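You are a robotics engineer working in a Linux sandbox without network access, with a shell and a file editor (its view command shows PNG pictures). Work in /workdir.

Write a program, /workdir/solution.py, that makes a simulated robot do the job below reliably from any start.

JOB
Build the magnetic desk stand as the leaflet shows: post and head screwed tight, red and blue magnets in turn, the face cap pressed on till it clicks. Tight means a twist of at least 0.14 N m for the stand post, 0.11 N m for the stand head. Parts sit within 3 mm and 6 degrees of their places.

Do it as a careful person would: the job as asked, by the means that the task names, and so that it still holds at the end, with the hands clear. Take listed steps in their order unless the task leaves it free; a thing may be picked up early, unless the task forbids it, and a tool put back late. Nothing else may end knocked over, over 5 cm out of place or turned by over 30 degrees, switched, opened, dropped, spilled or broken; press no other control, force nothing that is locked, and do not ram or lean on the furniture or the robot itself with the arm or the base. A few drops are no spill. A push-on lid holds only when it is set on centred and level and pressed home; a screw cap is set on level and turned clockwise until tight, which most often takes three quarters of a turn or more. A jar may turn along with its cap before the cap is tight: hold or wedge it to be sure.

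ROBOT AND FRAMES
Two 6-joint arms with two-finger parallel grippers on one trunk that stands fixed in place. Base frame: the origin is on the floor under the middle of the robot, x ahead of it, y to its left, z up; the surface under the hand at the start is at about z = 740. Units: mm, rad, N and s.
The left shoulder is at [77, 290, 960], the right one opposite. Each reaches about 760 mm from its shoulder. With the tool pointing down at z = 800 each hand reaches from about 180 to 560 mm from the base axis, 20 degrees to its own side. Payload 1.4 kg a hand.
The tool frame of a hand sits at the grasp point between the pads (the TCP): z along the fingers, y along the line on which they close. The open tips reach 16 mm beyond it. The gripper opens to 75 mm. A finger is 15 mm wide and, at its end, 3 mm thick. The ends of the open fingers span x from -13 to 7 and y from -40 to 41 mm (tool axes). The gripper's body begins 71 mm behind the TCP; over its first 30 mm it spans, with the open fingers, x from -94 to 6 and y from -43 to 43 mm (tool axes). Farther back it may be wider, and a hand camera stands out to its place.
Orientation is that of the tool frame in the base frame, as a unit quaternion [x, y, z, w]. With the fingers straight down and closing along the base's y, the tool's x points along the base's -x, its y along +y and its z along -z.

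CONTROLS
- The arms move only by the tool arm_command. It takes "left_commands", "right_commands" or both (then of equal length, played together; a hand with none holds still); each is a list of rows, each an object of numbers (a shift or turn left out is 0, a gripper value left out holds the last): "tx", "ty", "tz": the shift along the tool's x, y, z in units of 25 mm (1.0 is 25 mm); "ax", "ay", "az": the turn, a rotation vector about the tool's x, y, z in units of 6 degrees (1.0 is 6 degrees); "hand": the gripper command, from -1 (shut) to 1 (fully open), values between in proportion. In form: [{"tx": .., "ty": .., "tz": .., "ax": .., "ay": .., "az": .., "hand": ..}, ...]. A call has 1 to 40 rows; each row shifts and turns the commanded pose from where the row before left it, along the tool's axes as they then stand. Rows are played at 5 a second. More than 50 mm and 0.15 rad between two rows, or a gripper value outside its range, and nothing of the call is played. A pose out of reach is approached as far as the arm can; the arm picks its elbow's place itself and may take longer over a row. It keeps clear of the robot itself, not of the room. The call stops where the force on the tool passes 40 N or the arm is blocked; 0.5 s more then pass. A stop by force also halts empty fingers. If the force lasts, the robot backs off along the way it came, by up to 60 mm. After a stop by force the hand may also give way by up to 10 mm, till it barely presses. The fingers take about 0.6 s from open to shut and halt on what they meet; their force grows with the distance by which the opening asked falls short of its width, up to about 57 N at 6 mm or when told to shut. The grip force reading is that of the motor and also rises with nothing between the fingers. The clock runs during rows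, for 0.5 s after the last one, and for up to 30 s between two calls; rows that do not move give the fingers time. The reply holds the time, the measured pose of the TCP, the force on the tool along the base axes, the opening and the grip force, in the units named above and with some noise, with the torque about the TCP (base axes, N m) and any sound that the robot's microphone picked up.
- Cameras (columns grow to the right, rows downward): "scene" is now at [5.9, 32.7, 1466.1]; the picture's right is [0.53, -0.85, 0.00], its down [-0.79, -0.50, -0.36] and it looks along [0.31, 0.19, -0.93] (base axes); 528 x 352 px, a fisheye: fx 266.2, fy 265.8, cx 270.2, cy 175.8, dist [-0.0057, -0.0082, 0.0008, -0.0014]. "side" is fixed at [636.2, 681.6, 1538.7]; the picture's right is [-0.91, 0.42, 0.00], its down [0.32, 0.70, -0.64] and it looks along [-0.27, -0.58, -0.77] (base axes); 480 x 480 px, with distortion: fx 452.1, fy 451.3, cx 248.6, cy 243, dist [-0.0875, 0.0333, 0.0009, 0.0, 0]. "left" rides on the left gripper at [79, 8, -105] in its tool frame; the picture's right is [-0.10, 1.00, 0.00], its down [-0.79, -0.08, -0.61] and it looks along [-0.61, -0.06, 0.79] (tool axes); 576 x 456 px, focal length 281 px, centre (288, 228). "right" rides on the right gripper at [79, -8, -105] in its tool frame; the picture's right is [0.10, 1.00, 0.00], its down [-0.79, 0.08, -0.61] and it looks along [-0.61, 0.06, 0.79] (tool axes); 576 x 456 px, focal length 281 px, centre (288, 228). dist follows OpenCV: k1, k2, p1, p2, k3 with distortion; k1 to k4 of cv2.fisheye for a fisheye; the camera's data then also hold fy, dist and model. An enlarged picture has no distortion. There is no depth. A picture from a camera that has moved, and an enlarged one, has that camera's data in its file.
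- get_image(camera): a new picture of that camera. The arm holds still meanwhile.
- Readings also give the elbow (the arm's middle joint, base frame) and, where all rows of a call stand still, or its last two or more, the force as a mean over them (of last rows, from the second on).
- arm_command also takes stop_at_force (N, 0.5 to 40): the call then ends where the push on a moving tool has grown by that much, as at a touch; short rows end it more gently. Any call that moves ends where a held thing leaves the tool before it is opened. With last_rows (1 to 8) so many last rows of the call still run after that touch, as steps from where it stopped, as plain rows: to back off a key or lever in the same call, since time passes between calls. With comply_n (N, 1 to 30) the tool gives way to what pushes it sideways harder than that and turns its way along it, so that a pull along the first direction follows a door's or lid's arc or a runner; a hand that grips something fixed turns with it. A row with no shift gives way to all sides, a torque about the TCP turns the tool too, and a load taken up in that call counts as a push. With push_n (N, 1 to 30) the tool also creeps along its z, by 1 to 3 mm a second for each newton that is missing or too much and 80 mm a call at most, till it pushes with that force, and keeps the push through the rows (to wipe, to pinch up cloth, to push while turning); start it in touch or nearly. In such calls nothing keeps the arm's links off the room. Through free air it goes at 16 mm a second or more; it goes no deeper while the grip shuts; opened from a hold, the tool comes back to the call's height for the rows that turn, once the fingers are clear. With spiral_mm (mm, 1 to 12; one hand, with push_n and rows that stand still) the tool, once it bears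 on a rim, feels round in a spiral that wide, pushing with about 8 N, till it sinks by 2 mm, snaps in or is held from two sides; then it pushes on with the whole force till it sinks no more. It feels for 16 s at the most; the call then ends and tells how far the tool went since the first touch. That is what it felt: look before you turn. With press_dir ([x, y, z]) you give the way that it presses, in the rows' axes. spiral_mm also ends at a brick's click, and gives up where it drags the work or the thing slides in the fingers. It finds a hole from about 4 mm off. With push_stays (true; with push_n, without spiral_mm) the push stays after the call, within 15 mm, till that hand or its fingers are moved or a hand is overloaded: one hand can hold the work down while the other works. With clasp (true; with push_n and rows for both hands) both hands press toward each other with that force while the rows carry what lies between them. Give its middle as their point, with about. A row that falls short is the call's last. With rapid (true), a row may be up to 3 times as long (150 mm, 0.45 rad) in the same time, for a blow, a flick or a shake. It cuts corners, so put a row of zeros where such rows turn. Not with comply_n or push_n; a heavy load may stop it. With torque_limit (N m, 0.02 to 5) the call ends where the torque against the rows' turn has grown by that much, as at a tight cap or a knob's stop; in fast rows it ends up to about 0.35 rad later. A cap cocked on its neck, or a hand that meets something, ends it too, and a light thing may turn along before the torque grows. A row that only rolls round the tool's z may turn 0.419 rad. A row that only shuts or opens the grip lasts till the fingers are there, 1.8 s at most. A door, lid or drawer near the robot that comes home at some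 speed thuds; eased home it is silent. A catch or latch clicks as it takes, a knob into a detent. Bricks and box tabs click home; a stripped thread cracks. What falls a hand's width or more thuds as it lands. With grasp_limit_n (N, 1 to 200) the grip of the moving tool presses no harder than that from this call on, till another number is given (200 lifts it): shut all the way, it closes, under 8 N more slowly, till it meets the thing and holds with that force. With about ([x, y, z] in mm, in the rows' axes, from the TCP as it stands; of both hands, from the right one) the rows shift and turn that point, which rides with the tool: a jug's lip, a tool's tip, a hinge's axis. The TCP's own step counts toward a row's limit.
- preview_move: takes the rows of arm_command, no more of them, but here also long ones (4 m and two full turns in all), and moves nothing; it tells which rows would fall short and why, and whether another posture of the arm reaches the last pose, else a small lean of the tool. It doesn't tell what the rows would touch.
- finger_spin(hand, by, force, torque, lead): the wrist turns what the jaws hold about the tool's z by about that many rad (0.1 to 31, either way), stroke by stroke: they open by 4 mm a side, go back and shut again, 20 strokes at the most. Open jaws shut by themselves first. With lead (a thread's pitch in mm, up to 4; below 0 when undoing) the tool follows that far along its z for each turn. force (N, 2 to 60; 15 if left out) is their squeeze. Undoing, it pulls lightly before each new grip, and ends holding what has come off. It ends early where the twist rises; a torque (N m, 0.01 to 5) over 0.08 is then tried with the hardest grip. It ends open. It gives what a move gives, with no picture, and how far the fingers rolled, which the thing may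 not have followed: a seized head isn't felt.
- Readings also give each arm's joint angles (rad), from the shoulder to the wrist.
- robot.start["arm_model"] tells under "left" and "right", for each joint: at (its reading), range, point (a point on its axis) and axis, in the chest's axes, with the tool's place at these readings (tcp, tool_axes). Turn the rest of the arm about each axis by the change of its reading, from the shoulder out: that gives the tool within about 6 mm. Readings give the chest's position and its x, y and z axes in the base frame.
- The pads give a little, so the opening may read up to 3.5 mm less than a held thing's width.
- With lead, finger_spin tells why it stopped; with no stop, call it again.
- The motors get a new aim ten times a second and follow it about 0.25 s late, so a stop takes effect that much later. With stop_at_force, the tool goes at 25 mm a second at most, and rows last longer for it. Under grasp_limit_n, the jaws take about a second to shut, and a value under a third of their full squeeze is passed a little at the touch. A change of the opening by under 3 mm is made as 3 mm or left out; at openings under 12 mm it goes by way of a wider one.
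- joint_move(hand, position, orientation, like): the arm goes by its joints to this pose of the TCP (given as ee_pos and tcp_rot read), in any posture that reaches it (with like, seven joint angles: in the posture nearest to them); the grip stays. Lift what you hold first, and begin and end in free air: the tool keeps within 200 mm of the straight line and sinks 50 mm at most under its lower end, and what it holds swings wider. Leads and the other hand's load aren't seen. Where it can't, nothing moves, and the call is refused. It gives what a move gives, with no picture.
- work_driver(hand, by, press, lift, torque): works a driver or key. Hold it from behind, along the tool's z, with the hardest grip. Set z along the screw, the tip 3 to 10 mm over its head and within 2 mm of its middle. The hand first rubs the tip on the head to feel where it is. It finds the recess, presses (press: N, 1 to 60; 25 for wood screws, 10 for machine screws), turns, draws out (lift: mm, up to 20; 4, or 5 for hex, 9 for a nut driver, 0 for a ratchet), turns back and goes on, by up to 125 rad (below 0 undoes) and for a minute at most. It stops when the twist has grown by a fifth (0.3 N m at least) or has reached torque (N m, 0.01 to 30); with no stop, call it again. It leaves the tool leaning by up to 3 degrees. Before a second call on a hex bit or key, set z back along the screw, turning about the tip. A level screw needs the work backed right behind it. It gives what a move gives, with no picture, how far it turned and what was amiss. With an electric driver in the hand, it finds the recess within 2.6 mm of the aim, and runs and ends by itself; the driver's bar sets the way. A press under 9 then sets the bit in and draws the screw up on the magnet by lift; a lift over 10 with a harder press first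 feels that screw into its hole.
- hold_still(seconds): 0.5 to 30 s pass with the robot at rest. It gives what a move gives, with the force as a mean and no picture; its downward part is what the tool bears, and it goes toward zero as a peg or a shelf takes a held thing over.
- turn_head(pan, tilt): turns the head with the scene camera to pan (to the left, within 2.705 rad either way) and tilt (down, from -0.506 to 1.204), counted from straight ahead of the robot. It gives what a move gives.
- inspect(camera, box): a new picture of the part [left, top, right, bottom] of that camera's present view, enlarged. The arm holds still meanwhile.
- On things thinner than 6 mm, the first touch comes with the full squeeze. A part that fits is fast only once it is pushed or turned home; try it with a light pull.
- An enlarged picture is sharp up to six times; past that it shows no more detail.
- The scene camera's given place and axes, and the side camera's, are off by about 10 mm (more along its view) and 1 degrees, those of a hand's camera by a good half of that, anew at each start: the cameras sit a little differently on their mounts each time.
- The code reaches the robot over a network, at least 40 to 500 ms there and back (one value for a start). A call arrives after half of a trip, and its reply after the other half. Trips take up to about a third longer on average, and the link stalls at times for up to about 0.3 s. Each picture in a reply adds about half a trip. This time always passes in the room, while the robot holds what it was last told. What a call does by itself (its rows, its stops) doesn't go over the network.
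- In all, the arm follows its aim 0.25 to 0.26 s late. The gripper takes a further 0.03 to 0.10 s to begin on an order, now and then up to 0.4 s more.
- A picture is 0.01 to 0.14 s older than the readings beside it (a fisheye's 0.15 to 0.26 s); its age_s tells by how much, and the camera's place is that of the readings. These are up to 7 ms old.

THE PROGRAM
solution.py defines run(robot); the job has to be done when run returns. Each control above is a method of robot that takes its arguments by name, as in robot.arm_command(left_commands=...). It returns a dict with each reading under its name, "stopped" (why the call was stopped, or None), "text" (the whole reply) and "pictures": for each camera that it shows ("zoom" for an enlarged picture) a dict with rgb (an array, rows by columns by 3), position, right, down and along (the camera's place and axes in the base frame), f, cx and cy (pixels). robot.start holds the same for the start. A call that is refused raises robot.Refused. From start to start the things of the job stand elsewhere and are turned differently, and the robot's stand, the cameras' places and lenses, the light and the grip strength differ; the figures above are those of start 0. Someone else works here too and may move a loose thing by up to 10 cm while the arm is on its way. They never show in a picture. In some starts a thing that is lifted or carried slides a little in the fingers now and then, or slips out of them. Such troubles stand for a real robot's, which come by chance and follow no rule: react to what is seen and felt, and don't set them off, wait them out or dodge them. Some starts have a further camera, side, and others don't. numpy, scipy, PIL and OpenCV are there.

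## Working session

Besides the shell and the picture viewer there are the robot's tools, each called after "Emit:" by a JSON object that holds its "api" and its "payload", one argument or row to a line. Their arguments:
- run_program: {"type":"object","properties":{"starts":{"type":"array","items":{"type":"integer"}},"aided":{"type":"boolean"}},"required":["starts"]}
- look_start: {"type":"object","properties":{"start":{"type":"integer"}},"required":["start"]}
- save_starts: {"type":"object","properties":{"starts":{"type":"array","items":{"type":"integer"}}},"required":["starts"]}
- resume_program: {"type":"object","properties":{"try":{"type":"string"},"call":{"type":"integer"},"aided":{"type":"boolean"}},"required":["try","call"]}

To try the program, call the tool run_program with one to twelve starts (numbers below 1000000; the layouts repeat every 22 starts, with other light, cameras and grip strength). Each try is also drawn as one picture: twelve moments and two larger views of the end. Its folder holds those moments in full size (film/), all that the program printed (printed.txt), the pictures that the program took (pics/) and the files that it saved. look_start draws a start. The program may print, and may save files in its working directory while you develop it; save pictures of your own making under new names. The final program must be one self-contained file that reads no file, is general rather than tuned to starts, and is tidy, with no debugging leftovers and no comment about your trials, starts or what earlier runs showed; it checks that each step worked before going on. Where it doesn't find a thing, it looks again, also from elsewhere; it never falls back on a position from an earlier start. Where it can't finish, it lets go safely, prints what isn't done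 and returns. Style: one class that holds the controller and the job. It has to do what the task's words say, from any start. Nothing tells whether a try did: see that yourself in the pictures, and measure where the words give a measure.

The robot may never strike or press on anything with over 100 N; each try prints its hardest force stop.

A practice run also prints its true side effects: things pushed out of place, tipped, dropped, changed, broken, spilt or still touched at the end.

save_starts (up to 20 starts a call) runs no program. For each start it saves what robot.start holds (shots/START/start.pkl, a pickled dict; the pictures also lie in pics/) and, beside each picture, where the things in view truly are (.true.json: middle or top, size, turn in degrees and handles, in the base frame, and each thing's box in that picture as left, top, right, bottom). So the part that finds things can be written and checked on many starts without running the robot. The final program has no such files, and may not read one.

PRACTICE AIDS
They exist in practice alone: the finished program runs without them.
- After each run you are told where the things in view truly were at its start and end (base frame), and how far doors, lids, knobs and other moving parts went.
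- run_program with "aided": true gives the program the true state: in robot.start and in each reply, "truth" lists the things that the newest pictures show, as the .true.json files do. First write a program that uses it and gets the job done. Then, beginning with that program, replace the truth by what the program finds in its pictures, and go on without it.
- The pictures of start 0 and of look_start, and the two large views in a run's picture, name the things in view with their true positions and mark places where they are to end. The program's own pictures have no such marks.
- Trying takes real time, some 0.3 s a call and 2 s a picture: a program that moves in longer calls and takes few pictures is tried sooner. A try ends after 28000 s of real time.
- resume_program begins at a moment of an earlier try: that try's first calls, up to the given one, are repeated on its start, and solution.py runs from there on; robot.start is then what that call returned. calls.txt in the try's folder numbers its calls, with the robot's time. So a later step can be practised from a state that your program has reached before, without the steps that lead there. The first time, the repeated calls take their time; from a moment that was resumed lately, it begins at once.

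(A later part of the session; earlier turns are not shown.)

```bash
cd /workdir && cat src/30_ctrl.py
```

```text
class DeskStandJob:
    def __init__(self, robot):
        self.robot = robot
        self.now = robot.start
        self.aim = {hand: self.angles(hand) for hand in SIDE}
        self.rounding = {hand: np.eye(4) for hand in SIDE}      # what rounding the rows has added to the aim
        self.lag = {hand: DEAD_BAND.copy() for hand in SIDE}
        self.doubt = {hand: AIM_DOUBT.copy() for hand in SIDE}
        self.kick = {hand: np.array([KICK, KICK]) for hand in SIDE}
        self.errors = {hand: np.zeros(len(ARM_SPREAD)) for hand in SIDE}
        self.sightings = {hand: [] for hand in SIDE}
        self.lens = {hand: inverse(self.read_pose(hand)) @ self.given_pose(robot.start["pictures"][hand])
                     for hand in SIDE}
        self.optics = {name: (p["f"], np.array(p["rgb"].shape[1::-1], float)) for name, p in robot.start["pictures"].items()}
        self.out = set(SIDE)        # the hands that are not parked
        self.held = None            # the part in a hand; its "grasp" is its pose in the tool frame
        self.parts = []             # each with its "kind", its "pose" and whether it is "built" in
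        self.foot = None
        self.pallet = None
        self.leaflet = None
        self.bench = []             # the solids of the table, the pallet and the leaflet
        self.mishaps = []           # the tool's poses at which something went wrong
        self.brace = np.zeros(3)    # the moment with which a hand keeps the stand flat while it screws
        self.clicked = False

    # ------------------------------------------------------------ readings

    def read_pose(self, hand):
        return frame(self.now[hand + "_ee_pos"], Rotation.from_quat(self.now[hand + "_tcp_rot"]).as_matrix())

    @staticmethod
    def given_pose(picture):
        u, _, v = np.linalg.svd(np.array([picture["right"], picture["down"], picture["along"]], float).T)
        return frame(picture["position"], u @ v)

    def angles(self, hand):
        """The joint angles, made finer with the tool's pose, since all readings are rounded."""
        q, s = self.now[hand + "_joint angles"], SIDE[hand]
        a = np.array([-s * q[0], q[1], q[3], q[4], s * (q[5] - math.pi / 2), -s * q[6]])
        T, read = forward(hand, a), self.read_pose(hand)
        weight = np.r_[[1 / 0.08] * 3, [1 / 0.001] * 3]
        J = jacobian(hand, a) * weight[:, None]
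        miss = np.r_[read[:3, 3] - T[:3, 3], rot_log(read[:3, :3] @ T[:3, :3].T)] * weight
        return a + np.linalg.solve(J.T @ J + np.eye(6) / 0.0006 ** 2, J.T @ miss)

    def tool(self, hand, a=None):
        return true_pose(hand, self.angles(hand) if a is None else a, self.errors[hand])

    def opening(self, hand):
        return self.now[hand + "_gripper_width"]

    # ------------------------------------------------------------ joint angles for a pose

    def solve(self, hand, T):
        """The angles to be read when the tool truly stands at T. They may lie beyond the joints' ranges."""
        x = self.errors[hand]
        bare = T @ inverse(nudged(np.eye(4), x[14:20]))
        a = backward(hand, turned(shifted(bare, -x[:3]), rot_exp((-x[3], -x[4], 0)), arm_base(hand)))
        return a - x[5:11] - sag(a - x[5:11], x)

    @staticmethod
    def within_reach(hand, a, margin, width=75):
        """Whether the arm can take these angles, and rise a little from there with its elbow still."""
        return (np.all(a > JOINT_LOW + margin) and np.all(a < JOINT_HIGH - margin) and
                all(body_room(hand, a + rise * np.array([0, -1, 0, 0.6, 0, 0]), width) > 0 for rise in (0, 0.2)))

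    def above(self, hand, T, point, height):
        """Angles that hold a point of the tool above where T has it, with the elbow already as at T."""
        a = np.clip(self.solve(hand, T), JOINT_LOW, JOINT_HIGH)
        return self.solve_with(hand, shifted(T, height * UP), point, ELBOW_STILL, a)

    def solve_with(self, hand, T, point, free, a=None, slide=False):
        """Angles near a that put a point of the tool where T has it, and the rest near T, by the free joints.

        With slide, the shoulder is to do the last part of the way later."""
        a = self.angles(hand) if a is None else a.copy()
        start = a.copy()
        moving = free | (SHOULDER & slide)
        weight = np.r_[10, 10, 10, 150, 150, 150]
        for _ in range(4):
            now = self.tool(hand, a)
            here = apply(now, point)
            miss = np.r_[apply(T, point) - here, rot_log(T[:3, :3] @ now[:3, :3].T)]
            J = jacobian(hand, a + self.errors[hand][5:11], here)[:, moving]
            a[moving] += np.linalg.lstsq(J * weight[:, None], miss * weight, rcond=None)[0]
        return np.clip(np.where(free, a, start), JOINT_LOW, JOINT_HIGH)

    # ------------------------------------------------------------ moving

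    def play(self, hand, aims, width=None, rest=0, **options):
        """Lead the motors through a list of joint aims, one row each unless a step is too long."""
        rows, last = [], self.aim[hand]
        for aim in aims:
            for n in itertools.count(1):
                poses = [forward(hand, last + (aim - last) * k / n) for k in range(n + 1)]
                steps = np.array([offset(A, B) for A, B in zip(poses, poses[1:])])
                if np.linalg.norm(steps[:, :3], axis=1).max() < 45 and np.linalg.norm(steps[:, 3:], axis=1).max() < 0.14:
                    break
            for A, B in zip(poses, poses[1:]):
                row = (offset(A @ self.rounding[hand], B) / ROW_GRAIN).round() * ROW_GRAIN
                self.rounding[hand] = nudged(np.eye(4), offset(B, nudged(A @ self.rounding[hand], row)))
                rows.append(dict(zip(("tx", "ty", "tz", "ax", "ay", "az"), map(float, row / ROW_UNITS))))
            last = aim
        rows += [{"tx": 0.0} for _ in range(rest)]
        if width is not None:
            rows[0]["hand"] = float(np.clip(width / 37.55 - 1, -1, 1))
        self.aim[hand] = last
        for first in range(0, len(rows), 40):
            self.now = self.robot.arm_command(**{hand + "_commands": rows[first:first + 40]}, **options)
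            self.clicked |= any(sound in self.now["text"].partition("heard:")[2] for sound in ("snap", "click"))
            if self.now["stopped"] or "out of reach" in self.now["text"]:
                for each in SIDE if self.now["stopped"] else [hand]:        # a stop resets the aims of both arms
                    self.aim[each], self.rounding[each] = self.angles(each), np.eye(4)
                    self.doubt[each] = AIM_DOUBT * (4 if each == hand else 1)
                raise Trouble("the arm did not get there: " + (self.now["stopped"] or "out of reach"))

    def steer(self, hand, goal, free=ALL_JOINTS, pace=30.0, width=None, touching=False):
        """Take the free joints to goal. Friction keeps each behind its aim, so aim ahead by that lag."""
        start = self.angles(hand)
        step = np.where(free & (np.abs(goal - start) > 0.2 * DEAD_BAND), goal - start, 0)
        rows = math.ceil(max(np.abs(step * (450, 450, 400, 300, 250, 250)).max() / pace, 1))
        path, still = np.linspace(start, start + step, rows + 1), self.slack(hand)
        self.play(hand, [np.where(step == 0, still, self.lead(hand, a, np.sign(step))) for a in path], width, rest=3)
        moved = self.angles(hand) - start
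        if not touching and np.abs(moved).max() > 2 * DEG:
            self.note_lag(hand, np.sign(step) * (moved * np.sign(step) > 2 * DEG))

    def lead(self, hand, a, way):
        """The aim at which the joints, moving that way, come to angles a."""
        return a + way * self.lag[hand] * burden(a) - DROOP

    def note_lag(self, hand, way):
        """The motors' aim cannot be read. Correct it and the joints' lags by where a free move has ended."""
        a, moved, doubt = self.angles(hand), way != 0, self.doubt[hand] + AIM_DOUBT / 2000
        rates = np.linalg.inv(jacobian(hand, self.aim[hand], np.array([400.0, 0, 850])))
        H = np.c_[rates, -np.diag(way * burden(a))][moved]
        expected = H @ doubt @ H.T + np.diag(SCATTER[moved] ** 2)
        limit = 2 * np.sqrt(np.diag(expected))
        gain = doubt @ H.T @ np.linalg.inv(expected)
        change = gain @ np.clip((self.lead(hand, a, way) - self.aim[hand])[moved], -limit, limit)
        self.aim[hand] = self.aim[hand] + rates @ change[:6]
        self.lag[hand] += change[6:]
        self.doubt[hand] = doubt - gain @ H @ doubt

    def slack(self, hand):
        """The aims at which the joints stay where they are and push nothing."""
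        return np.r_[self.aim[hand][0], (self.angles(hand) - DROOP)[1:]]

    def trim(self, hand, T, point, within=0.3, rise=None):
        """Line a point of the tool up with T by short pulses, which move a sticking joint less than a steady pull.

        The height is set to within rise mm; without rise the point is put on the shoulder's arc through its goal."""
        free = WRIST_JOINTS | (SHOULDER & (rise is not None))
        enough = np.array([1, (rise or 1) / 450, 1, within / 240, within / 170, 0.6 * DEG])
        for _ in range(12):
            start = self.angles(hand)
            step = self.solve_with(hand, T, point, free) - start
            if abs(step[1]) < enough[1]:
                step = self.solve_with(hand, shifted(T, self.height_over(hand, T, point) * UP * free[1]), point,
                                       WRIST_JOINTS, slide=True) - start
            way = np.sign(step) * (np.abs(step) > enough)
            if not way.any():
                return
            want = np.minimum(np.abs(step), np.where(SHOULDER, 0.5, 1) * DEG)
            rest, side = self.slack(hand), ((way > 0).astype(int), np.arange(6))
            self.play(hand, [rest + way * burden(start) * (self.kick[hand][side] + want / KICK_GAIN), rest], rest=2)
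            moved = self.angles(hand) - start
            short = np.abs(way) * want - way * moved
            self.kick[hand][side] = np.clip(self.kick[hand][side] + 0.45 * short / KICK_GAIN, 0.4 * KICK, 2 * KICK)
            crept = LIFTING_JOINTS & (way == 0) & (np.abs(moved) > 0.2 * DEG)
            if crept.any():         # a joint that was to stay has moved, so its aim is not where it was thought
                self.doubt[hand] += AIM_DOUBT / 20
                self.note_lag(hand, np.sign(moved) * crept)
        if np.abs(step[:5]).max() > 1.1 * DEG:
            self.doubt[hand] += 4 * AIM_DOUBT
            raise Trouble("the hand cannot be lined up")

    def height_over(self, hand, T, point):
        return (apply(self.tool(hand), point) - apply(T, point))[2]

    def glide(self, hand, T, point, pace=8.0, touching=False):
        """A short move up or down with the elbow kept still."""
        self.steer(hand, self.solve_with(hand, T, point, ELBOW_STILL), ELBOW_STILL, pace, touching=touching)

    def sink(self, hand, depth):
        """Lower the tool by the shoulder alone, so that the other joints stay as they were trimmed."""
        a = self.angles(hand)
        self.steer(hand, a - SHOULDER * depth / jacobian(hand, a)[2, 1], SHOULDER, 3, touching=True)

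    @staticmethod
    def pressing(hand, a, point, force, moment=0 * UP):
        """The extra aim with which the joints push a point with a force (N) and turn it with a moment (N m)."""
        return np.r_[force / 1000, moment] @ jacobian(hand, a, point) / STIFFNESS

    def wiggle(self, hand, T, point, depth):
        """Lean lightly on a held part and shove it to and fro over T, harder and harder, till it has sunk by depth."""
        start = self.tool(hand)
        here = apply(start, point)
        for force in np.arange(1.5, 4.4, 0.4):
            a = self.solve_with(hand, shifted(T, (self.height_over(hand, T, point) - 4) * UP), point, ELBOW_STILL)
            shoves = [rot_z(heading(apply(T, point) - here) + turn * DEG) @ (force, 0, 0) for turn in (0, 180, 60, 240, 120, 300)]
            pushes = np.repeat([0 * UP, *shoves, 0 * UP], 2, 0) - 2.5 * UP
            self.play(hand, [self.lead(hand, a, SHOULDER) + self.pressing(hand, a, here, push) for push in pushes], rest=1)
            if self.height_over(hand, start, point) < -depth:
                return

    def set_jaws(self, hand, width, squeeze=200):
        self.play(hand, [self.slack(hand)], width, rest=6 if width == 0 else 3, grasp_limit_n=squeeze)

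    # ------------------------------------------------------------ room to move

    def obstacles(self, but=()):
        solids = list(self.bench)
        for part in self.parts:
            if part is not self.held and not any(part is p for p in but):
                solids += placed(SHAPES[part["kind"]]["solids"], part["pose"])
        return solids

    def travel(self, hand, goal, width=None):
        """Go to far joint angles, over whatever is in the way and no higher."""
        for other in self.out - {hand}:
            self.park(other)
        self.out.add(hand)
        load = moved_balls(self.held["grasp"], part_balls(self.held["kind"])) if self.held else np.zeros((0, 4))
        solids, start, widest = self.obstacles(), self.angles(hand), max(width or 0, self.opening(hand))

        def room(a):
            balls = moved_balls(self.tool(hand, a), np.r_[arm_balls(hand, a, widest), load])
            return min(clearance(balls, solids), body_room(hand, a, widest) + 10)

        def raised(a, z):
            for _ in range(60):
                lack = z - self.tool(hand, a)[2, 3]
                if lack < 2:
                    break
                joint = 1 if body_room(hand, a, widest) > 30 and a[1] > -0.4 or a[2] < 1.2 else 2
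                a = np.clip(a + min(lack / 400, 0.04) * (np.eye(6)[3] - np.eye(6)[joint]), JOINT_LOW, JOINT_HIGH - 0.06)
            return a

        def shortfall(a, b, least):
            return least - min(room(c) for c in np.linspace(a, b, int(np.abs(b - a).max() / 0.04) + 2))

        ways, level = [], max(self.tool(hand, a)[2, 3] for a in (start, goal))
        for z in level + np.arange(0, 300, 15):
            up, over = raised(start, z), raised(goal, z)
            ways.append((max(shortfall(up, over, 15), shortfall(start, up, min(room(start) - 4, 8)),
                             shortfall(over, goal, min(room(goal) - 4, 8))), up, over))
            if ways[-1][0] < 0:
                break
        _, up, over = min(ways, key=lambda way: way[0])
        pace = 25 if self.held else 40
        for a, b in ((start, up), (up, over), (over, goal)):
            if np.abs(b - a).max() > 0.3 * DEG:
                self.steer(hand, b, pace=pace, width=width if b is not up else None)

    def park(self, hand):
        others, self.out = self.out - {hand}, {hand}
        self.travel(hand, backward(hand, frame((208, 476 * SIDE[hand], 980), tool_axes(SIDE[hand] * 50 * DEG, 0))))
        self.out = others

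    # ------------------------------------------------------------ cameras

    def zoom(self, camera, box):
        return self.robot.inspect(camera=camera, box=[int(round(b)) for b in box])["pictures"]["zoom"]

    def look(self, hand, points, margin):
        """An enlarged view of some points, with margin mm around them, through the hand's camera."""
        f, size = self.optics[hand]
        camera = {"pose": self.tool(hand) @ self.lens[hand], "f": f, "centre": size / 2}
        px = project(camera, points)
        pad = margin * f / np.linalg.norm(np.mean(points, 0) - camera["pose"][:3, 3])
        low, high = np.clip(px.min(0) - pad, 0, size), np.clip(px.max(0) + pad, 0, size)
        half = size / 2 * np.clip(((high - low) / size).max(), 1 / 6, 1)
        middle = np.clip((low + high) / 2, half, size - half)
        view = make_view(self.zoom(hand, np.r_[middle - half, middle + half]), self.tool(hand) @ self.lens[hand])
        view["hand"], view["angles"] = hand, self.angles(hand)
        return view

    def screened(self, view, *but):
        """The view, knowing what hides what: the fingers and all parts but those named."""
        view["screens"] = []
        if "hand" in view:
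            tool = self.tool(view["hand"])
            view["screens"] += placed(finger_solids(self.opening(view["hand"])), tool)
        for part in self.parts:
            if not any(part is p for p in but):
                pose = tool @ part["grasp"] if part is self.held else part["pose"]
                view["screens"] += placed(SHAPES[part["kind"]]["solids"], pose)
        return view

    # ------------------------------------------------------------ calibration

    def learn(self, view, seen, info, known, doubt):
        """Correct the arm's errors with a part that was seen at one pose and is known to be at another."""
        hand = view["hand"]
        weight = loosened(info, np.linalg.inv(spread(*doubt)))
        in_tool = inverse(self.tool(hand, view["angles"])) @ seen
        self.sightings[hand].append((view["angles"], in_tool, known, np.linalg.cholesky(weight).T))

        def misses(y):
            out = [W @ offset(known, true_pose(hand, a, y * ARM_SPREAD) @ rel) for a, rel, known, W in self.sightings[hand]]
            return np.concatenate([m / (1 + m @ m / 20) ** 0.25 for m in out] + [y])

        self.errors[hand] = ARM_SPREAD * least_squares(misses, self.errors[hand] / ARM_SPREAD, method="lm", ftol=1e-3).x
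        view["pose"] = self.tool(hand) @ self.lens[hand]
        return self.tool(hand) @ in_tool

    def stance(self, hand, point, distance, swing, pitch):
        """Angles at which the hand's camera looks at a point from that far, or None."""
        yaw = heading(point - arm_base(hand)) + swing
        for more in np.arange(0, 30, 5) * DEG:
            camera = frame(R=tool_axes(yaw, pitch + more)) @ self.lens[hand]
            T = frame(point - camera[:3, 3] - distance * camera[:3, 2], tool_axes(yaw, pitch + more))
            for _ in range(12):
                balls = moved_balls(T, arm_balls(hand, self.solve(hand, T), 60))
                if clearance(balls, self.obstacles()) > (25 if self.sightings[hand] else 50):
                    break
                T = shifted(T, 10 * UP)
            if self.within_reach(hand, self.solve(hand, T), 0.15):
                return self.solve(hand, T)
        return None

    def free_spots(self, hand, radius):
        """Places on the mat with the room around each, those handy for the hand first."""
        spots = apply(self.pallet, lattice((PALLET[0] - radius - 8, PALLET[1] - radius - 8, 0), 20))
        apart = [np.linalg.norm((spots[:, None] - part_points(p["kind"], p["pose"]))[..., :2], axis=2).min(1)
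                 for p in self.parts if p is not self.held]
        apart.append(np.hypot(*(spots - self.foot["pose"][:3, 3])[:, :2].T) - 50)
        apart += [np.hypot(*(spots - apply(self.pallet, peg))[:, :2].T) - 5 for peg in PEGS]
        room = np.min(apart, 0) - radius
        reach = np.hypot(*(spots - arm_base(hand))[:, :2].T)
        order = np.argsort(np.abs(reach - 400) / 10 - np.minimum(room, 45))
        return [spots[i] for i in order if room[i] > 15]

    def find_fingers(self, hand):
        """Find where the camera sits on its gripper, from the fingertips seen against the mat."""
        for spot in self.free_spots(hand, 40)[::5][:5]:
            a = self.stance(hand, spot, 230, 0, 0)
            if a is None:
                continue
            self.travel(hand, a, width=56)
            self.set_jaws(hand, 56)
            tool, shape = self.tool(hand), finger_shape(self.opening(hand))
            view = self.look(hand, apply(tool, np.vstack(shape["lines"])), 12)
            T, _, share = find_shape(view, shape, [tool], 16, spread(6, 6, 6, 0.6, 0.6, 0.6), deep=12)
            if share > 0.8:
                self.lens[hand] = inverse(T) @ view["pose"]
                return
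        raise Trouble("the %s camera does not show its fingertips" % hand)

    def calibrate(self, hand):
        """Learn how the arm's true pose differs from its readings, by looking at the foot from several sides."""
        self.sightings[hand], self.errors[hand], stood = [], 0 * ARM_SPREAD, self.foot["pose"][:3, 3]
        self.find_fingers(hand)
        self.sight_foot(hand)
        self.survey()
        if np.linalg.norm(self.foot["pose"][:3, 3] - stood) > 4:
            raise Trouble("the foot has been moved")

    def place_platform(self):
        """The head's camera may have put all things some way off. The arms tell where the robot is among them."""
        T = frame((260, 0, 780), tool_axes(0, 0))
        ahead = np.mean([(self.tool(hand, backward(hand, T)) - T)[0, 3] for hand in SIDE])
        self.bench += placed([PLATFORM], frame((ahead, 0, 0)))

    def sight_foot(self, hand):
        foot, known = self.foot, self.foot["pose"]
        points = part_points("foot", known)
        for distance, swing, pitch, doubt in ((270, 0, 5, 60), (220, 0, 15, 15), (210, 35, 25, 15), (210, -35, 25, 15),
                                              (330, 15, -5, 10), (180, 0, 32, 8), (190, -10, 0, 8), (200, -75, 10, 10), (200, 75, 10, 10)):
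            a = self.stance(hand, known[:3, 3] + 15 * UP, distance, swing * DEG, pitch * DEG)
            if a is None:
                continue
            self.travel(hand, a, width=75)
            doubt = doubt if self.sightings[hand] else 60
            view = self.screened(self.look(hand, points, doubt), foot)
            seen, info, share = find_shape(view, SHAPES["foot"], [known], doubt, spread(doubt, doubt, doubt, 5, 5, 5),
                                           deep=doubt / 3)
            if share > 0.4:
                self.learn(view, seen, info, known, SIGHTING)
        if len(self.sightings[hand]) < 4:
            raise Trouble("the %s camera does not show the foot" % hand)
```

```bash
cd /workdir && cat src/40_survey.py src/60_screw.py
```

```text
    # ------------------------------------------------------------ taking stock

    def level_under(self, points):
        """The height of what lies under each point: the table, the mat or the stand."""
        points = np.asarray(points, float)
        on_pallet = np.all(np.abs(apply(inverse(self.pallet), points)[..., :2]) < PALLET, axis=-1)
        level = np.where(on_pallet, MAT, TABLE)
        for part in self.parts:
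            if part["built"] and part["kind"] in DECKS:
                radius, height = DECKS[part["kind"]]
                over = np.linalg.norm((points - part["pose"][:3, 3])[..., :2], axis=-1) < radius
                level = np.where(over & (points[..., 2] > part["pose"][2, 3]), part["pose"][2, 3] + height, level)
        return level

    def overview(self):
        """A sharp view of the pallet and the table around it through the head's camera."""
        self.withdraw()
        self.robot.turn_head(pan=0.0, tilt=1.0)
        self.now = self.robot.hold_still(seconds=0.5)
        whole = self.robot.get_image(camera="scene")["pictures"]["scene"]
        rough, source = unbent(whole, self.given_pose(whole))
        pallet, _ = mat_outline(rough)
        pictures = []
        for y in (-310, 0, 310):
            px = project(rough, apply(pallet, corners((-215, y - 175, -12), (280, y + 175, -12))))
            px = cv2.remap(source, px[None].astype(np.float32), None, cv2.INTER_LINEAR, borderMode=cv2.BORDER_REPLICATE)[0]
            pictures.append(self.zoom("scene", np.r_[px.min(0).clip(0), np.minimum(px.max(0), self.optics["scene"][1])]))
        view = stitched(pictures, self.given_pose(pictures[0]), apply(pallet, corners((-215, -480, -12), (280, 480, -12))))

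        pallet, mask = mat_outline(view)
        patch = {**view, "lab": 50 * blurred(np.dstack([mask] * 3), 1.0)}
        seen, _, share = fit_shape(patch, MAT_SHAPE, pallet, (pallet, spread(30, 30, 30, 3, 3, 3)), (20, 12, 8, 5, 3, 2))
        if share < 0.5:
            raise Trouble("the pallet is not seen")
        if self.pallet is None:
            self.pallet = frame((*pallet[:2, 3], MAT), rot_z(heading(seen[:3, 0])))
        view["pose"] = self.pallet @ inverse(seen) @ view["pose"]
        return view

    def find_bench(self, view):
        poses = [self.pallet @ frame((215, 30, -12), rot_z(a * DEG)) for a in np.arange(-16, 17, 1.0)]
        fits = [fit_shape(view, LEAFLET, shifted(T, shift), (shifted(T, shift), spread(9, 9, 1, 0.5, 3, 2)))
                for T, shift in scan_shape(view, LEAFLET, poses, lattice((60, 170, 0), 4), 3, 5)]
        leaflet, _, share = max(fits, key=lambda fit: fit[2])
        boxes = (((-210, -900, -300), (700, 900, -12)), ((-PALLET[0], -PALLET[1], -12), (*PALLET, 0)))
        self.bench = [hull(apply(self.pallet, corners(*box))) for box in boxes]
        self.bench += [prism(4, MAT, MAT + 11, *apply(self.pallet, peg)[:2]) for peg in PEGS]
        self.leaflet = apply(leaflet if share > 0.4 else poses[16], LEAFLET_BULK)
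        self.bench.append(hull(self.leaflet))

    def by_colour(self, view, kind, pixel, ignored):
        """Fits of a coloured part at each patch of its colour."""
        fits = []
        for px in colour_spots(colour_mask(view, kind) & (1 - ignored), part_balls(kind)[:, 0].max() / pixel)[:6]:
            ray = view["pose"][:3, 3] + np.outer(np.arange(0, 1400, 1.0), sight(view, px))
            point = ray[np.argmax(ray[:, 2] < self.level_under(ray) + 6)] - 6 * UP
            poses = [shifted(T, point) for T in sum(rests(kind), [])]
            fits.append(find_shape(view, SHAPES[kind], poses, 3, spread(4, 4, 1, 2, 2, 20), slack=1))
        return fits

    def by_edges(self, view, kind, poses, pixel, ignored):
        """Fits of a part where the edges of some of its poses match best, anywhere on or around the pallet."""
        shape, maps = SHAPES[kind], edge_maps(view, 2) * (1 - ignored)
        places = apply(self.pallet, lattice(REGION, 3 * pixel) + (35, 0, 40))
        places = np.r_[places, (places + 200 * UP)[self.level_under(places + 200 * UP) > self.level_under(places)]]
        places[:, 2] = self.level_under(places)
        px = project(view, places + 10 * UP).astype(int)
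        shown = (px >= 0).all(1) & (px < ignored.shape[::-1]).all(1)
        side = int(70 / pixel)
        busy = np.sort([cv2.blur(m, (side, side)) for m in maps[::2]], 0)[3]
        places = places[shown][busy[px[shown, 1], px[shown, 0]] > 0.035]
        cells, guesses = np.round((places - MAT * UP) / 110) @ (1, 100, 10000), []
        for cell in np.unique(cells):
            middle = places[cells == cell].mean(0)
            guesses += best_shifts(view, maps, shape, [shifted(T, middle) for T in poses],
                                   places[cells == cell] - middle, 20 / pixel, 2)
        poses = [shifted(T, shift) for _, T, shift in sorted(guesses, key=lambda g: -g[0])[:12 * STOCK[kind]]]
        return [fit_shape(view, shape, T, (T, spread(6, 6, 4, 6, 6, 15)), (7, 5, 4, 3, 2, 2)) for T in poses]

    def spot(self, view, kind, count, pixel, ignored):
        """Up to count poses at which a wide view shows a part of this kind, outside the ignored pixels."""
        def best(fits, least):
            found = []
            for T, _, share in sorted(fits, key=lambda fit: -fit[2]):
                apart = [np.linalg.norm(middle_of(kind, T) - middle_of(kind, P)) for P in found]
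                apart += [np.linalg.norm(middle_of(kind, T) - middle_of(kind, p["pose"])) / 2 for p in self.built(kind)]
                px = np.clip(project(view, middle_of(kind, T)).astype(int)[::-1], 0, np.subtract(ignored.shape, 1))
                near = np.all(np.abs(apply(inverse(self.pallet), T[:3, 3]) - (35, 0, 0))[:2] < np.add(REGION[:2], 10))
                if share > least and min(apart, default=99) > 9 and near and not ignored[tuple(px)]:
                    found.append(T)
            return found[:count]

        if kind in COLOURS:
            return best(self.by_colour(view, kind, pixel, ignored), 0.3)
        upright, askew = rests(kind)
        fits = self.by_edges(view, kind, upright, pixel, ignored)
        if len(best(fits, CLEAR_SHARE[kind])) < count:
            fits += self.by_edges(view, kind, askew, pixel, ignored)
        return best(fits, 0.75 * CLEAR_SHARE[kind])

    def take_stock(self, view):
        """Note where the loose parts lie that a wide view shows. Those it does not show keep their last places."""
        pixel = np.linalg.norm(on_level(view, np.array(view["lab"].shape[1::-1]) / 2, MAT) - view["pose"][:3, 3]) / view["f"]
        gaudy = np.max([colour_mask(view, colour) for colour in ("red", "blue", "ring")], 0)
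        blank = (view["lab"][..., 0] < 0.5).astype(np.uint8)
        ignored = silhouette(view, self.leaflet) | patches(gaudy, pixel) | grown(blank, 4)
        for part in self.parts:
            if part["built"] and part["kind"] in COLOURS:
                ignored |= grown(silhouette(view, part_points(part["kind"], part["pose"])), 4 / pixel)
        self.screened(view, *self.loose())
        for kind, count in STOCK.items():
            count -= len(self.built(kind))
            poses = self.spot(view, kind, count, pixel, ignored) if count else []
            unseen = [p for p in self.loose(kind)
                      if all(np.linalg.norm(middle_of(kind, p["pose"]) - middle_of(kind, T)) > 25 for T in poses)]
            self.parts = [p for p in self.parts if p["built"] or p["kind"] != kind]
            charted = kind in COLOURS and "hand" not in view      # the head's camera places these more truly than an arm
            found = [{"kind": kind, "pose": self.settled(view, kind, T), "built": False, "charted": charted} for T in poses]
            self.parts += (found + unseen)[:count]
            for T in poses if kind in ("foot", "cover", "head", "cap") else ():
                ignored |= silhouette(view, part_points(kind, T))

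    def loose(self, kind=None):
        return [p for p in self.parts if not p["built"] and kind in (None, p["kind"])]

    def built(self, kind=None):
        return [p for p in self.parts if p["built"] and kind in (None, p["kind"])]

    def settled(self, view, kind, T):
        """A pose that was seen, made level if it nearly is, and moved along the line of sight till the part rests."""
        ray = middle_of(kind, T) - view["pose"][:3, 3]
        for axis in range(3 if kind == "ballast" else 1):
            if abs(T[2, 2 - axis]) > math.cos(7 * DEG):
                T = turned(T, rot_between(T[:3, 2 - axis] * np.sign(T[2, 2 - axis]), UP), middle_of(kind, T))
        if kind != "ballast" and abs(T[2, 2]) < math.sin(12 * DEG):
            T = turned(T, rot_between(T[:3, 2], T[:3, 2] * (1, 1, 0)), middle_of(kind, T))
        points = part_points(kind, T)
        inward = 5 * unit((middle_of(kind, T) - points) * (1, 1, 0))
        gap = (points[:, 2] - self.level_under(points + inward + 4 * UP)).min()
        ray[2] = min(ray[2], -0.6 * math.hypot(*ray[:2]))
        return shifted(T, -ray * gap / ray[2]) if abs(gap) < 14 else T

    def survey(self):
        """Find the stand and the loose parts with the head's camera."""
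        view = self.overview()
        if self.foot:
            with contextlib.suppress(Trouble):      # the hand's camera checks it again before it is touched
                self.see_stand(view, self.foot, 110)
        else:
            self.find_bench(view)
        self.take_stock(view)
        if not self.foot:
            if not self.loose("foot"):
                raise Trouble("the foot is not seen")
            self.foot = self.loose("foot")[0]
            self.foot["built"] = True

    def search(self, kind):
        """Look for a part that the head's camera does not show, through the hands' cameras."""
        behind = self.foot["pose"][:3, 3] + (70, 0, 0)
        looks = [(behind, hand, swing * SIDE[hand]) for swing in (-20, -50) for hand in SIDE]
        for x, y in ((130, -220), (130, 220), (-80, 0), (-80, -250), (-80, 250), (130, -400), (130, 400)):
            looks.append((apply(self.pallet, (x, y, 0)), "left" if y > 0 else "right", 0))
        for place, hand, swing in sorted(looks, key=lambda look: look[1] not in self.out):
            a = self.stance(hand, place, 320, swing * DEG, 0)
            if a is not None:
                self.travel(hand, a, width=75)
                self.take_stock(self.look(hand, place[None], 140))
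                if self.loose(kind):
                    return
        raise Trouble("no %s is found" % kind)

    # ------------------------------------------------------------ screwing and pressing

    def moment_about(self, hand, point):
        lever = (self.tool(hand)[:3, 3] - point) / 1000
        return self.now[hand + "_moment"] + np.cross(lever, self.now[hand + "_wrist_force"])

    def swing(self, hand, T, axis, start, end, push=0.0):
        """Lead the tool about an upright axis from one angle to another, both counted from T, pushing down.

        While it pushes it braces, as far as it can: a grip gives way about the line on which it closes."""
        turns = np.linspace(start, end, int(abs(end - start) / (0.07 if push else 0.12)) + 2)
        path = np.array([self.solve(hand, turned(T, rot_z(turn), axis)) for turn in turns])
        ways = np.clip(np.gradient(path, axis=0) / (abs(turns[1] - turns[0]) + 1e-9) / 0.02, -1, 1)
        aims = []
        for a, way, turn in zip(path, ways, turns):
            facing = rot_z(turn) @ np.cross(T[:3, 1], UP)
            brace = facing * (facing @ self.brace if push else 0)
            aims.append(self.lead(hand, a, way) + self.pressing(hand, a, axis, -push * UP, brace))
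        self.play(hand, aims, rest=1)

    def plan_strokes(self, hand, part, height):
        """How good a hand is for working on top of the stand, its pitch, and the yaws between which it can turn."""
        kind, place = part["kind"], frame(part["pose"][:3, 3])
        solids = self.obstacles(self.built())
        middle = heading(place[:3, 3] - arm_base(hand))
        ways = []
        for degrees in range(15, 56, 5):
            def easy(yaw):
                T = place @ grip_pose(kind, yaw, degrees * DEG, height)
                a = self.solve(hand, T)
                return (self.within_reach(hand, a, 0.2) and a[2] > 0.9 and
                        clearance(moved_balls(T, arm_balls(hand, a, 75)), solids) > 15)

            first, last = (len(list(itertools.takewhile(easy, middle + side * np.arange(0, 51, 5) * DEG))) - 1
                           for side in (1, -1))
            worth = first + last - degrees / 2 + (hand in self.out) - 100 * (first + last < 8)
            ways.append((worth, hand, degrees * DEG, middle + 5 * DEG * first, middle - 5 * DEG * last))
        return max(ways)

    def see_screw(self, hand, part, guide):
        """Measure where a part that is being screwed stands; returns that, and how high it is on its guide."""
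        points = np.r_[part_points(part["kind"], part["pose"]), part_points(guide["kind"], guide["pose"])]
        view = self.look(hand, points[np.abs(points[:, 2] - part["pose"][2, 3]) < 60], 8)
        below = self.see_stand(view, guide, 14, part)
        expected = below @ inverse(guide["pose"]) @ part["pose"]
        poses = [expected @ frame(R=rot_z(a * DEG)) for a in range(0, 60 if part["kind"] == "head" else 1, 10)]
        seen, _, share = max((fit_shape(self.screened(view, part), SHAPES[part["kind"]], T,
                                        (T, spread(0.7, 0.7, 1.5, 0.5, 0.5, 10)), (9, 6, 4, 3, 2)) for T in poses),
                             key=lambda fit: fit[2])
        if share < 0.35:
            raise Trouble("the %s is not seen on the %s" % (part["kind"], guide["kind"]))
        height = offset(below, seen)[2]
        part["pose"] = frame(guide["pose"][:3, 3] + height * UP, rot_z(heading(seen[:3, 0])))
        return seen, height - SCREWS[part["kind"]].home

    def stroke(self, hand, part, T, axis, span, step, push, enough):
        """Turn the gripped part clockwise in steps, by span or till the last two twists read are enough.

        The hand presses down so that the loose foot does not turn along, and braces against what would tip it onto
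        its rim. Returns the turn and the twists."""
        axis = np.r_[axis[:2], T[2, 3] - 10]
        twists, turn, inside = [], 0.0, apply(inverse(T), axis)
        while turn < span - 1e-6 and not (len(twists) > 1 and np.mean(twists[-2:]) > enough):
            start, turn = turn, min(turn + step, span)
            self.swing(hand, T, axis, -start, -turn, push)
            moment, facing = self.moment_about(hand, (*axis[:2], MAT)), np.cross(self.tool(hand)[:3, 1], UP)
            self.brace = limited(self.brace + 0.5 * facing * (facing @ moment), 1.0)
            twists += [moment[2]] * (2 if moment[2] > enough + 0.1 else 1)
            if np.linalg.norm((apply(self.tool(hand), inside) - axis)[:2]) > 5 + 0.3 * push:
                break       # the stand has begun to roll away
        part["pose"] = part["pose"] @ frame(R=rot_z(-turn))
        self.play(hand, [self.slack(hand)], rest=1)
        return turn, twists

    def tighten(self, step):
        """Run a part down its thread in long strokes, then pull it tight in short ones that cannot tip the stand."""
        kind, (part,), (guide,), screw = step.kind, self.built(step.kind), self.built(step.guide), SCREWS[step.kind]
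        worth, hand, pitch, first, last = max(self.plan_strokes(hand, part, screw.height) for hand in SIDE)
        if worth < -50:
            raise Trouble("no hand can turn the %s" % kind)

        def grip(pose, yaw):
            return frame(pose[:3, 3]) @ grip_pose(kind, yaw, pitch, screw.height)

        width, middle = min(GRIPS[kind].width + 24, 75), (first + last) / 2
        over = part_balls(kind)[:, 2].max() - screw.height + 15
        self.travel(hand, self.above(hand, grip(part["pose"], middle), TIPS, over), width)
        seen, left = self.see_screw(hand, part, guide)
        self.glide(hand, grip(seen, middle), TIPS)
        yaw, idle, snug, margin, self.brace = middle, [0.06] * 3, False, 0.09, np.zeros(3)
        for _ in range(int(6 * 2 * math.pi / (first - last)) + 10):
            start = middle + 15 * DEG if snug else first
            self.swing(hand, grip(seen, start), seen[:3, 3], yaw - start, 0)
            seen, left = self.see_screw(hand, part, guide)
            self.trim(hand, grip(seen, start), TIPS, 1.2, 3)
            self.set_jaws(hand, 0)
            if not -4.5 < self.opening(hand) - GRIPS[kind].width < 1.5:
                raise Trouble("the fingers did not close on the %s" % kind)
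            friction = np.median(idle)      # the twist read while the thread runs free is the arm's own
            if snug:
                way = 36 * DEG, 3 * DEG, 22, friction + screw.twist + margin
            else:
                way = first - last, (first - last) / 3 if left > 1.0 else 12 * DEG, 15, friction + 0.06
            turn, twists = self.stroke(hand, part, grip(seen, start), seen[:3, 3], *way)
            yaw = start - turn
            self.set_jaws(hand, width)
            reached = np.mean(twists[-2:])
            if snug and reached > way[-1]:
                break
            if snug and reached > friction + screw.twist:
                margin = max(margin - 0.02, 0.035)
            idle += [] if snug else twists
            snug = left < -0.1 or left < 2 and reached > friction + 0.05
        else:
            raise Trouble("the %s does not come tight" % kind)
        _, left = self.see_screw(hand, part, guide)
        self.glide(hand, shifted(self.tool(hand), over * UP), TIPS)
        if left > 2:
            raise Trouble("the %s has jammed on its thread" % kind)
        part["pose"][2, 3] = guide["pose"][2, 3] + screw.home

    def press(self, step):
        """Press the cap home with the shut fingertips, harder and harder till it clicks."""
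        (part,), (guide,) = self.built(step.kind), self.built(step.guide)
        _, hand, pitch, first, last = max(self.plan_strokes(hand, part, CAP_TOP) for hand in SIDE)
        grip = grip_pose(step.kind, (first + last) / 2, pitch, CAP_TOP)
        self.travel(hand, self.above(hand, frame(part["pose"][:3, 3]) @ grip, TIPS, 25), 0)
        view = self.look(hand, part_points(step.kind, part["pose"]), 25)
        T = frame(self.see_stand(view, guide, 7)[:3, 3] + step.height * UP) @ grip
        self.glide(hand, shifted(T, 8 * UP), TIPS)
        self.trim(hand, T, TIPS, 0.8)
        self.sink(hand, self.height_over(hand, T, TIPS) + 2)
        a = self.angles(hand)
        for push in (7, 12, 17, 22, 26, 30):
            if not self.clicked:
                self.play(hand, [self.lead(hand, a, SHOULDER) + self.pressing(hand, a, apply(T, TIPS), -push * UP)], rest=3)
        self.play(hand, [self.slack(hand)], rest=1)
        self.glide(hand, shifted(T, 30 * UP), TIPS)
        if not self.clicked:
            part["built"] = False
            raise Trouble("the cap does not click")
```

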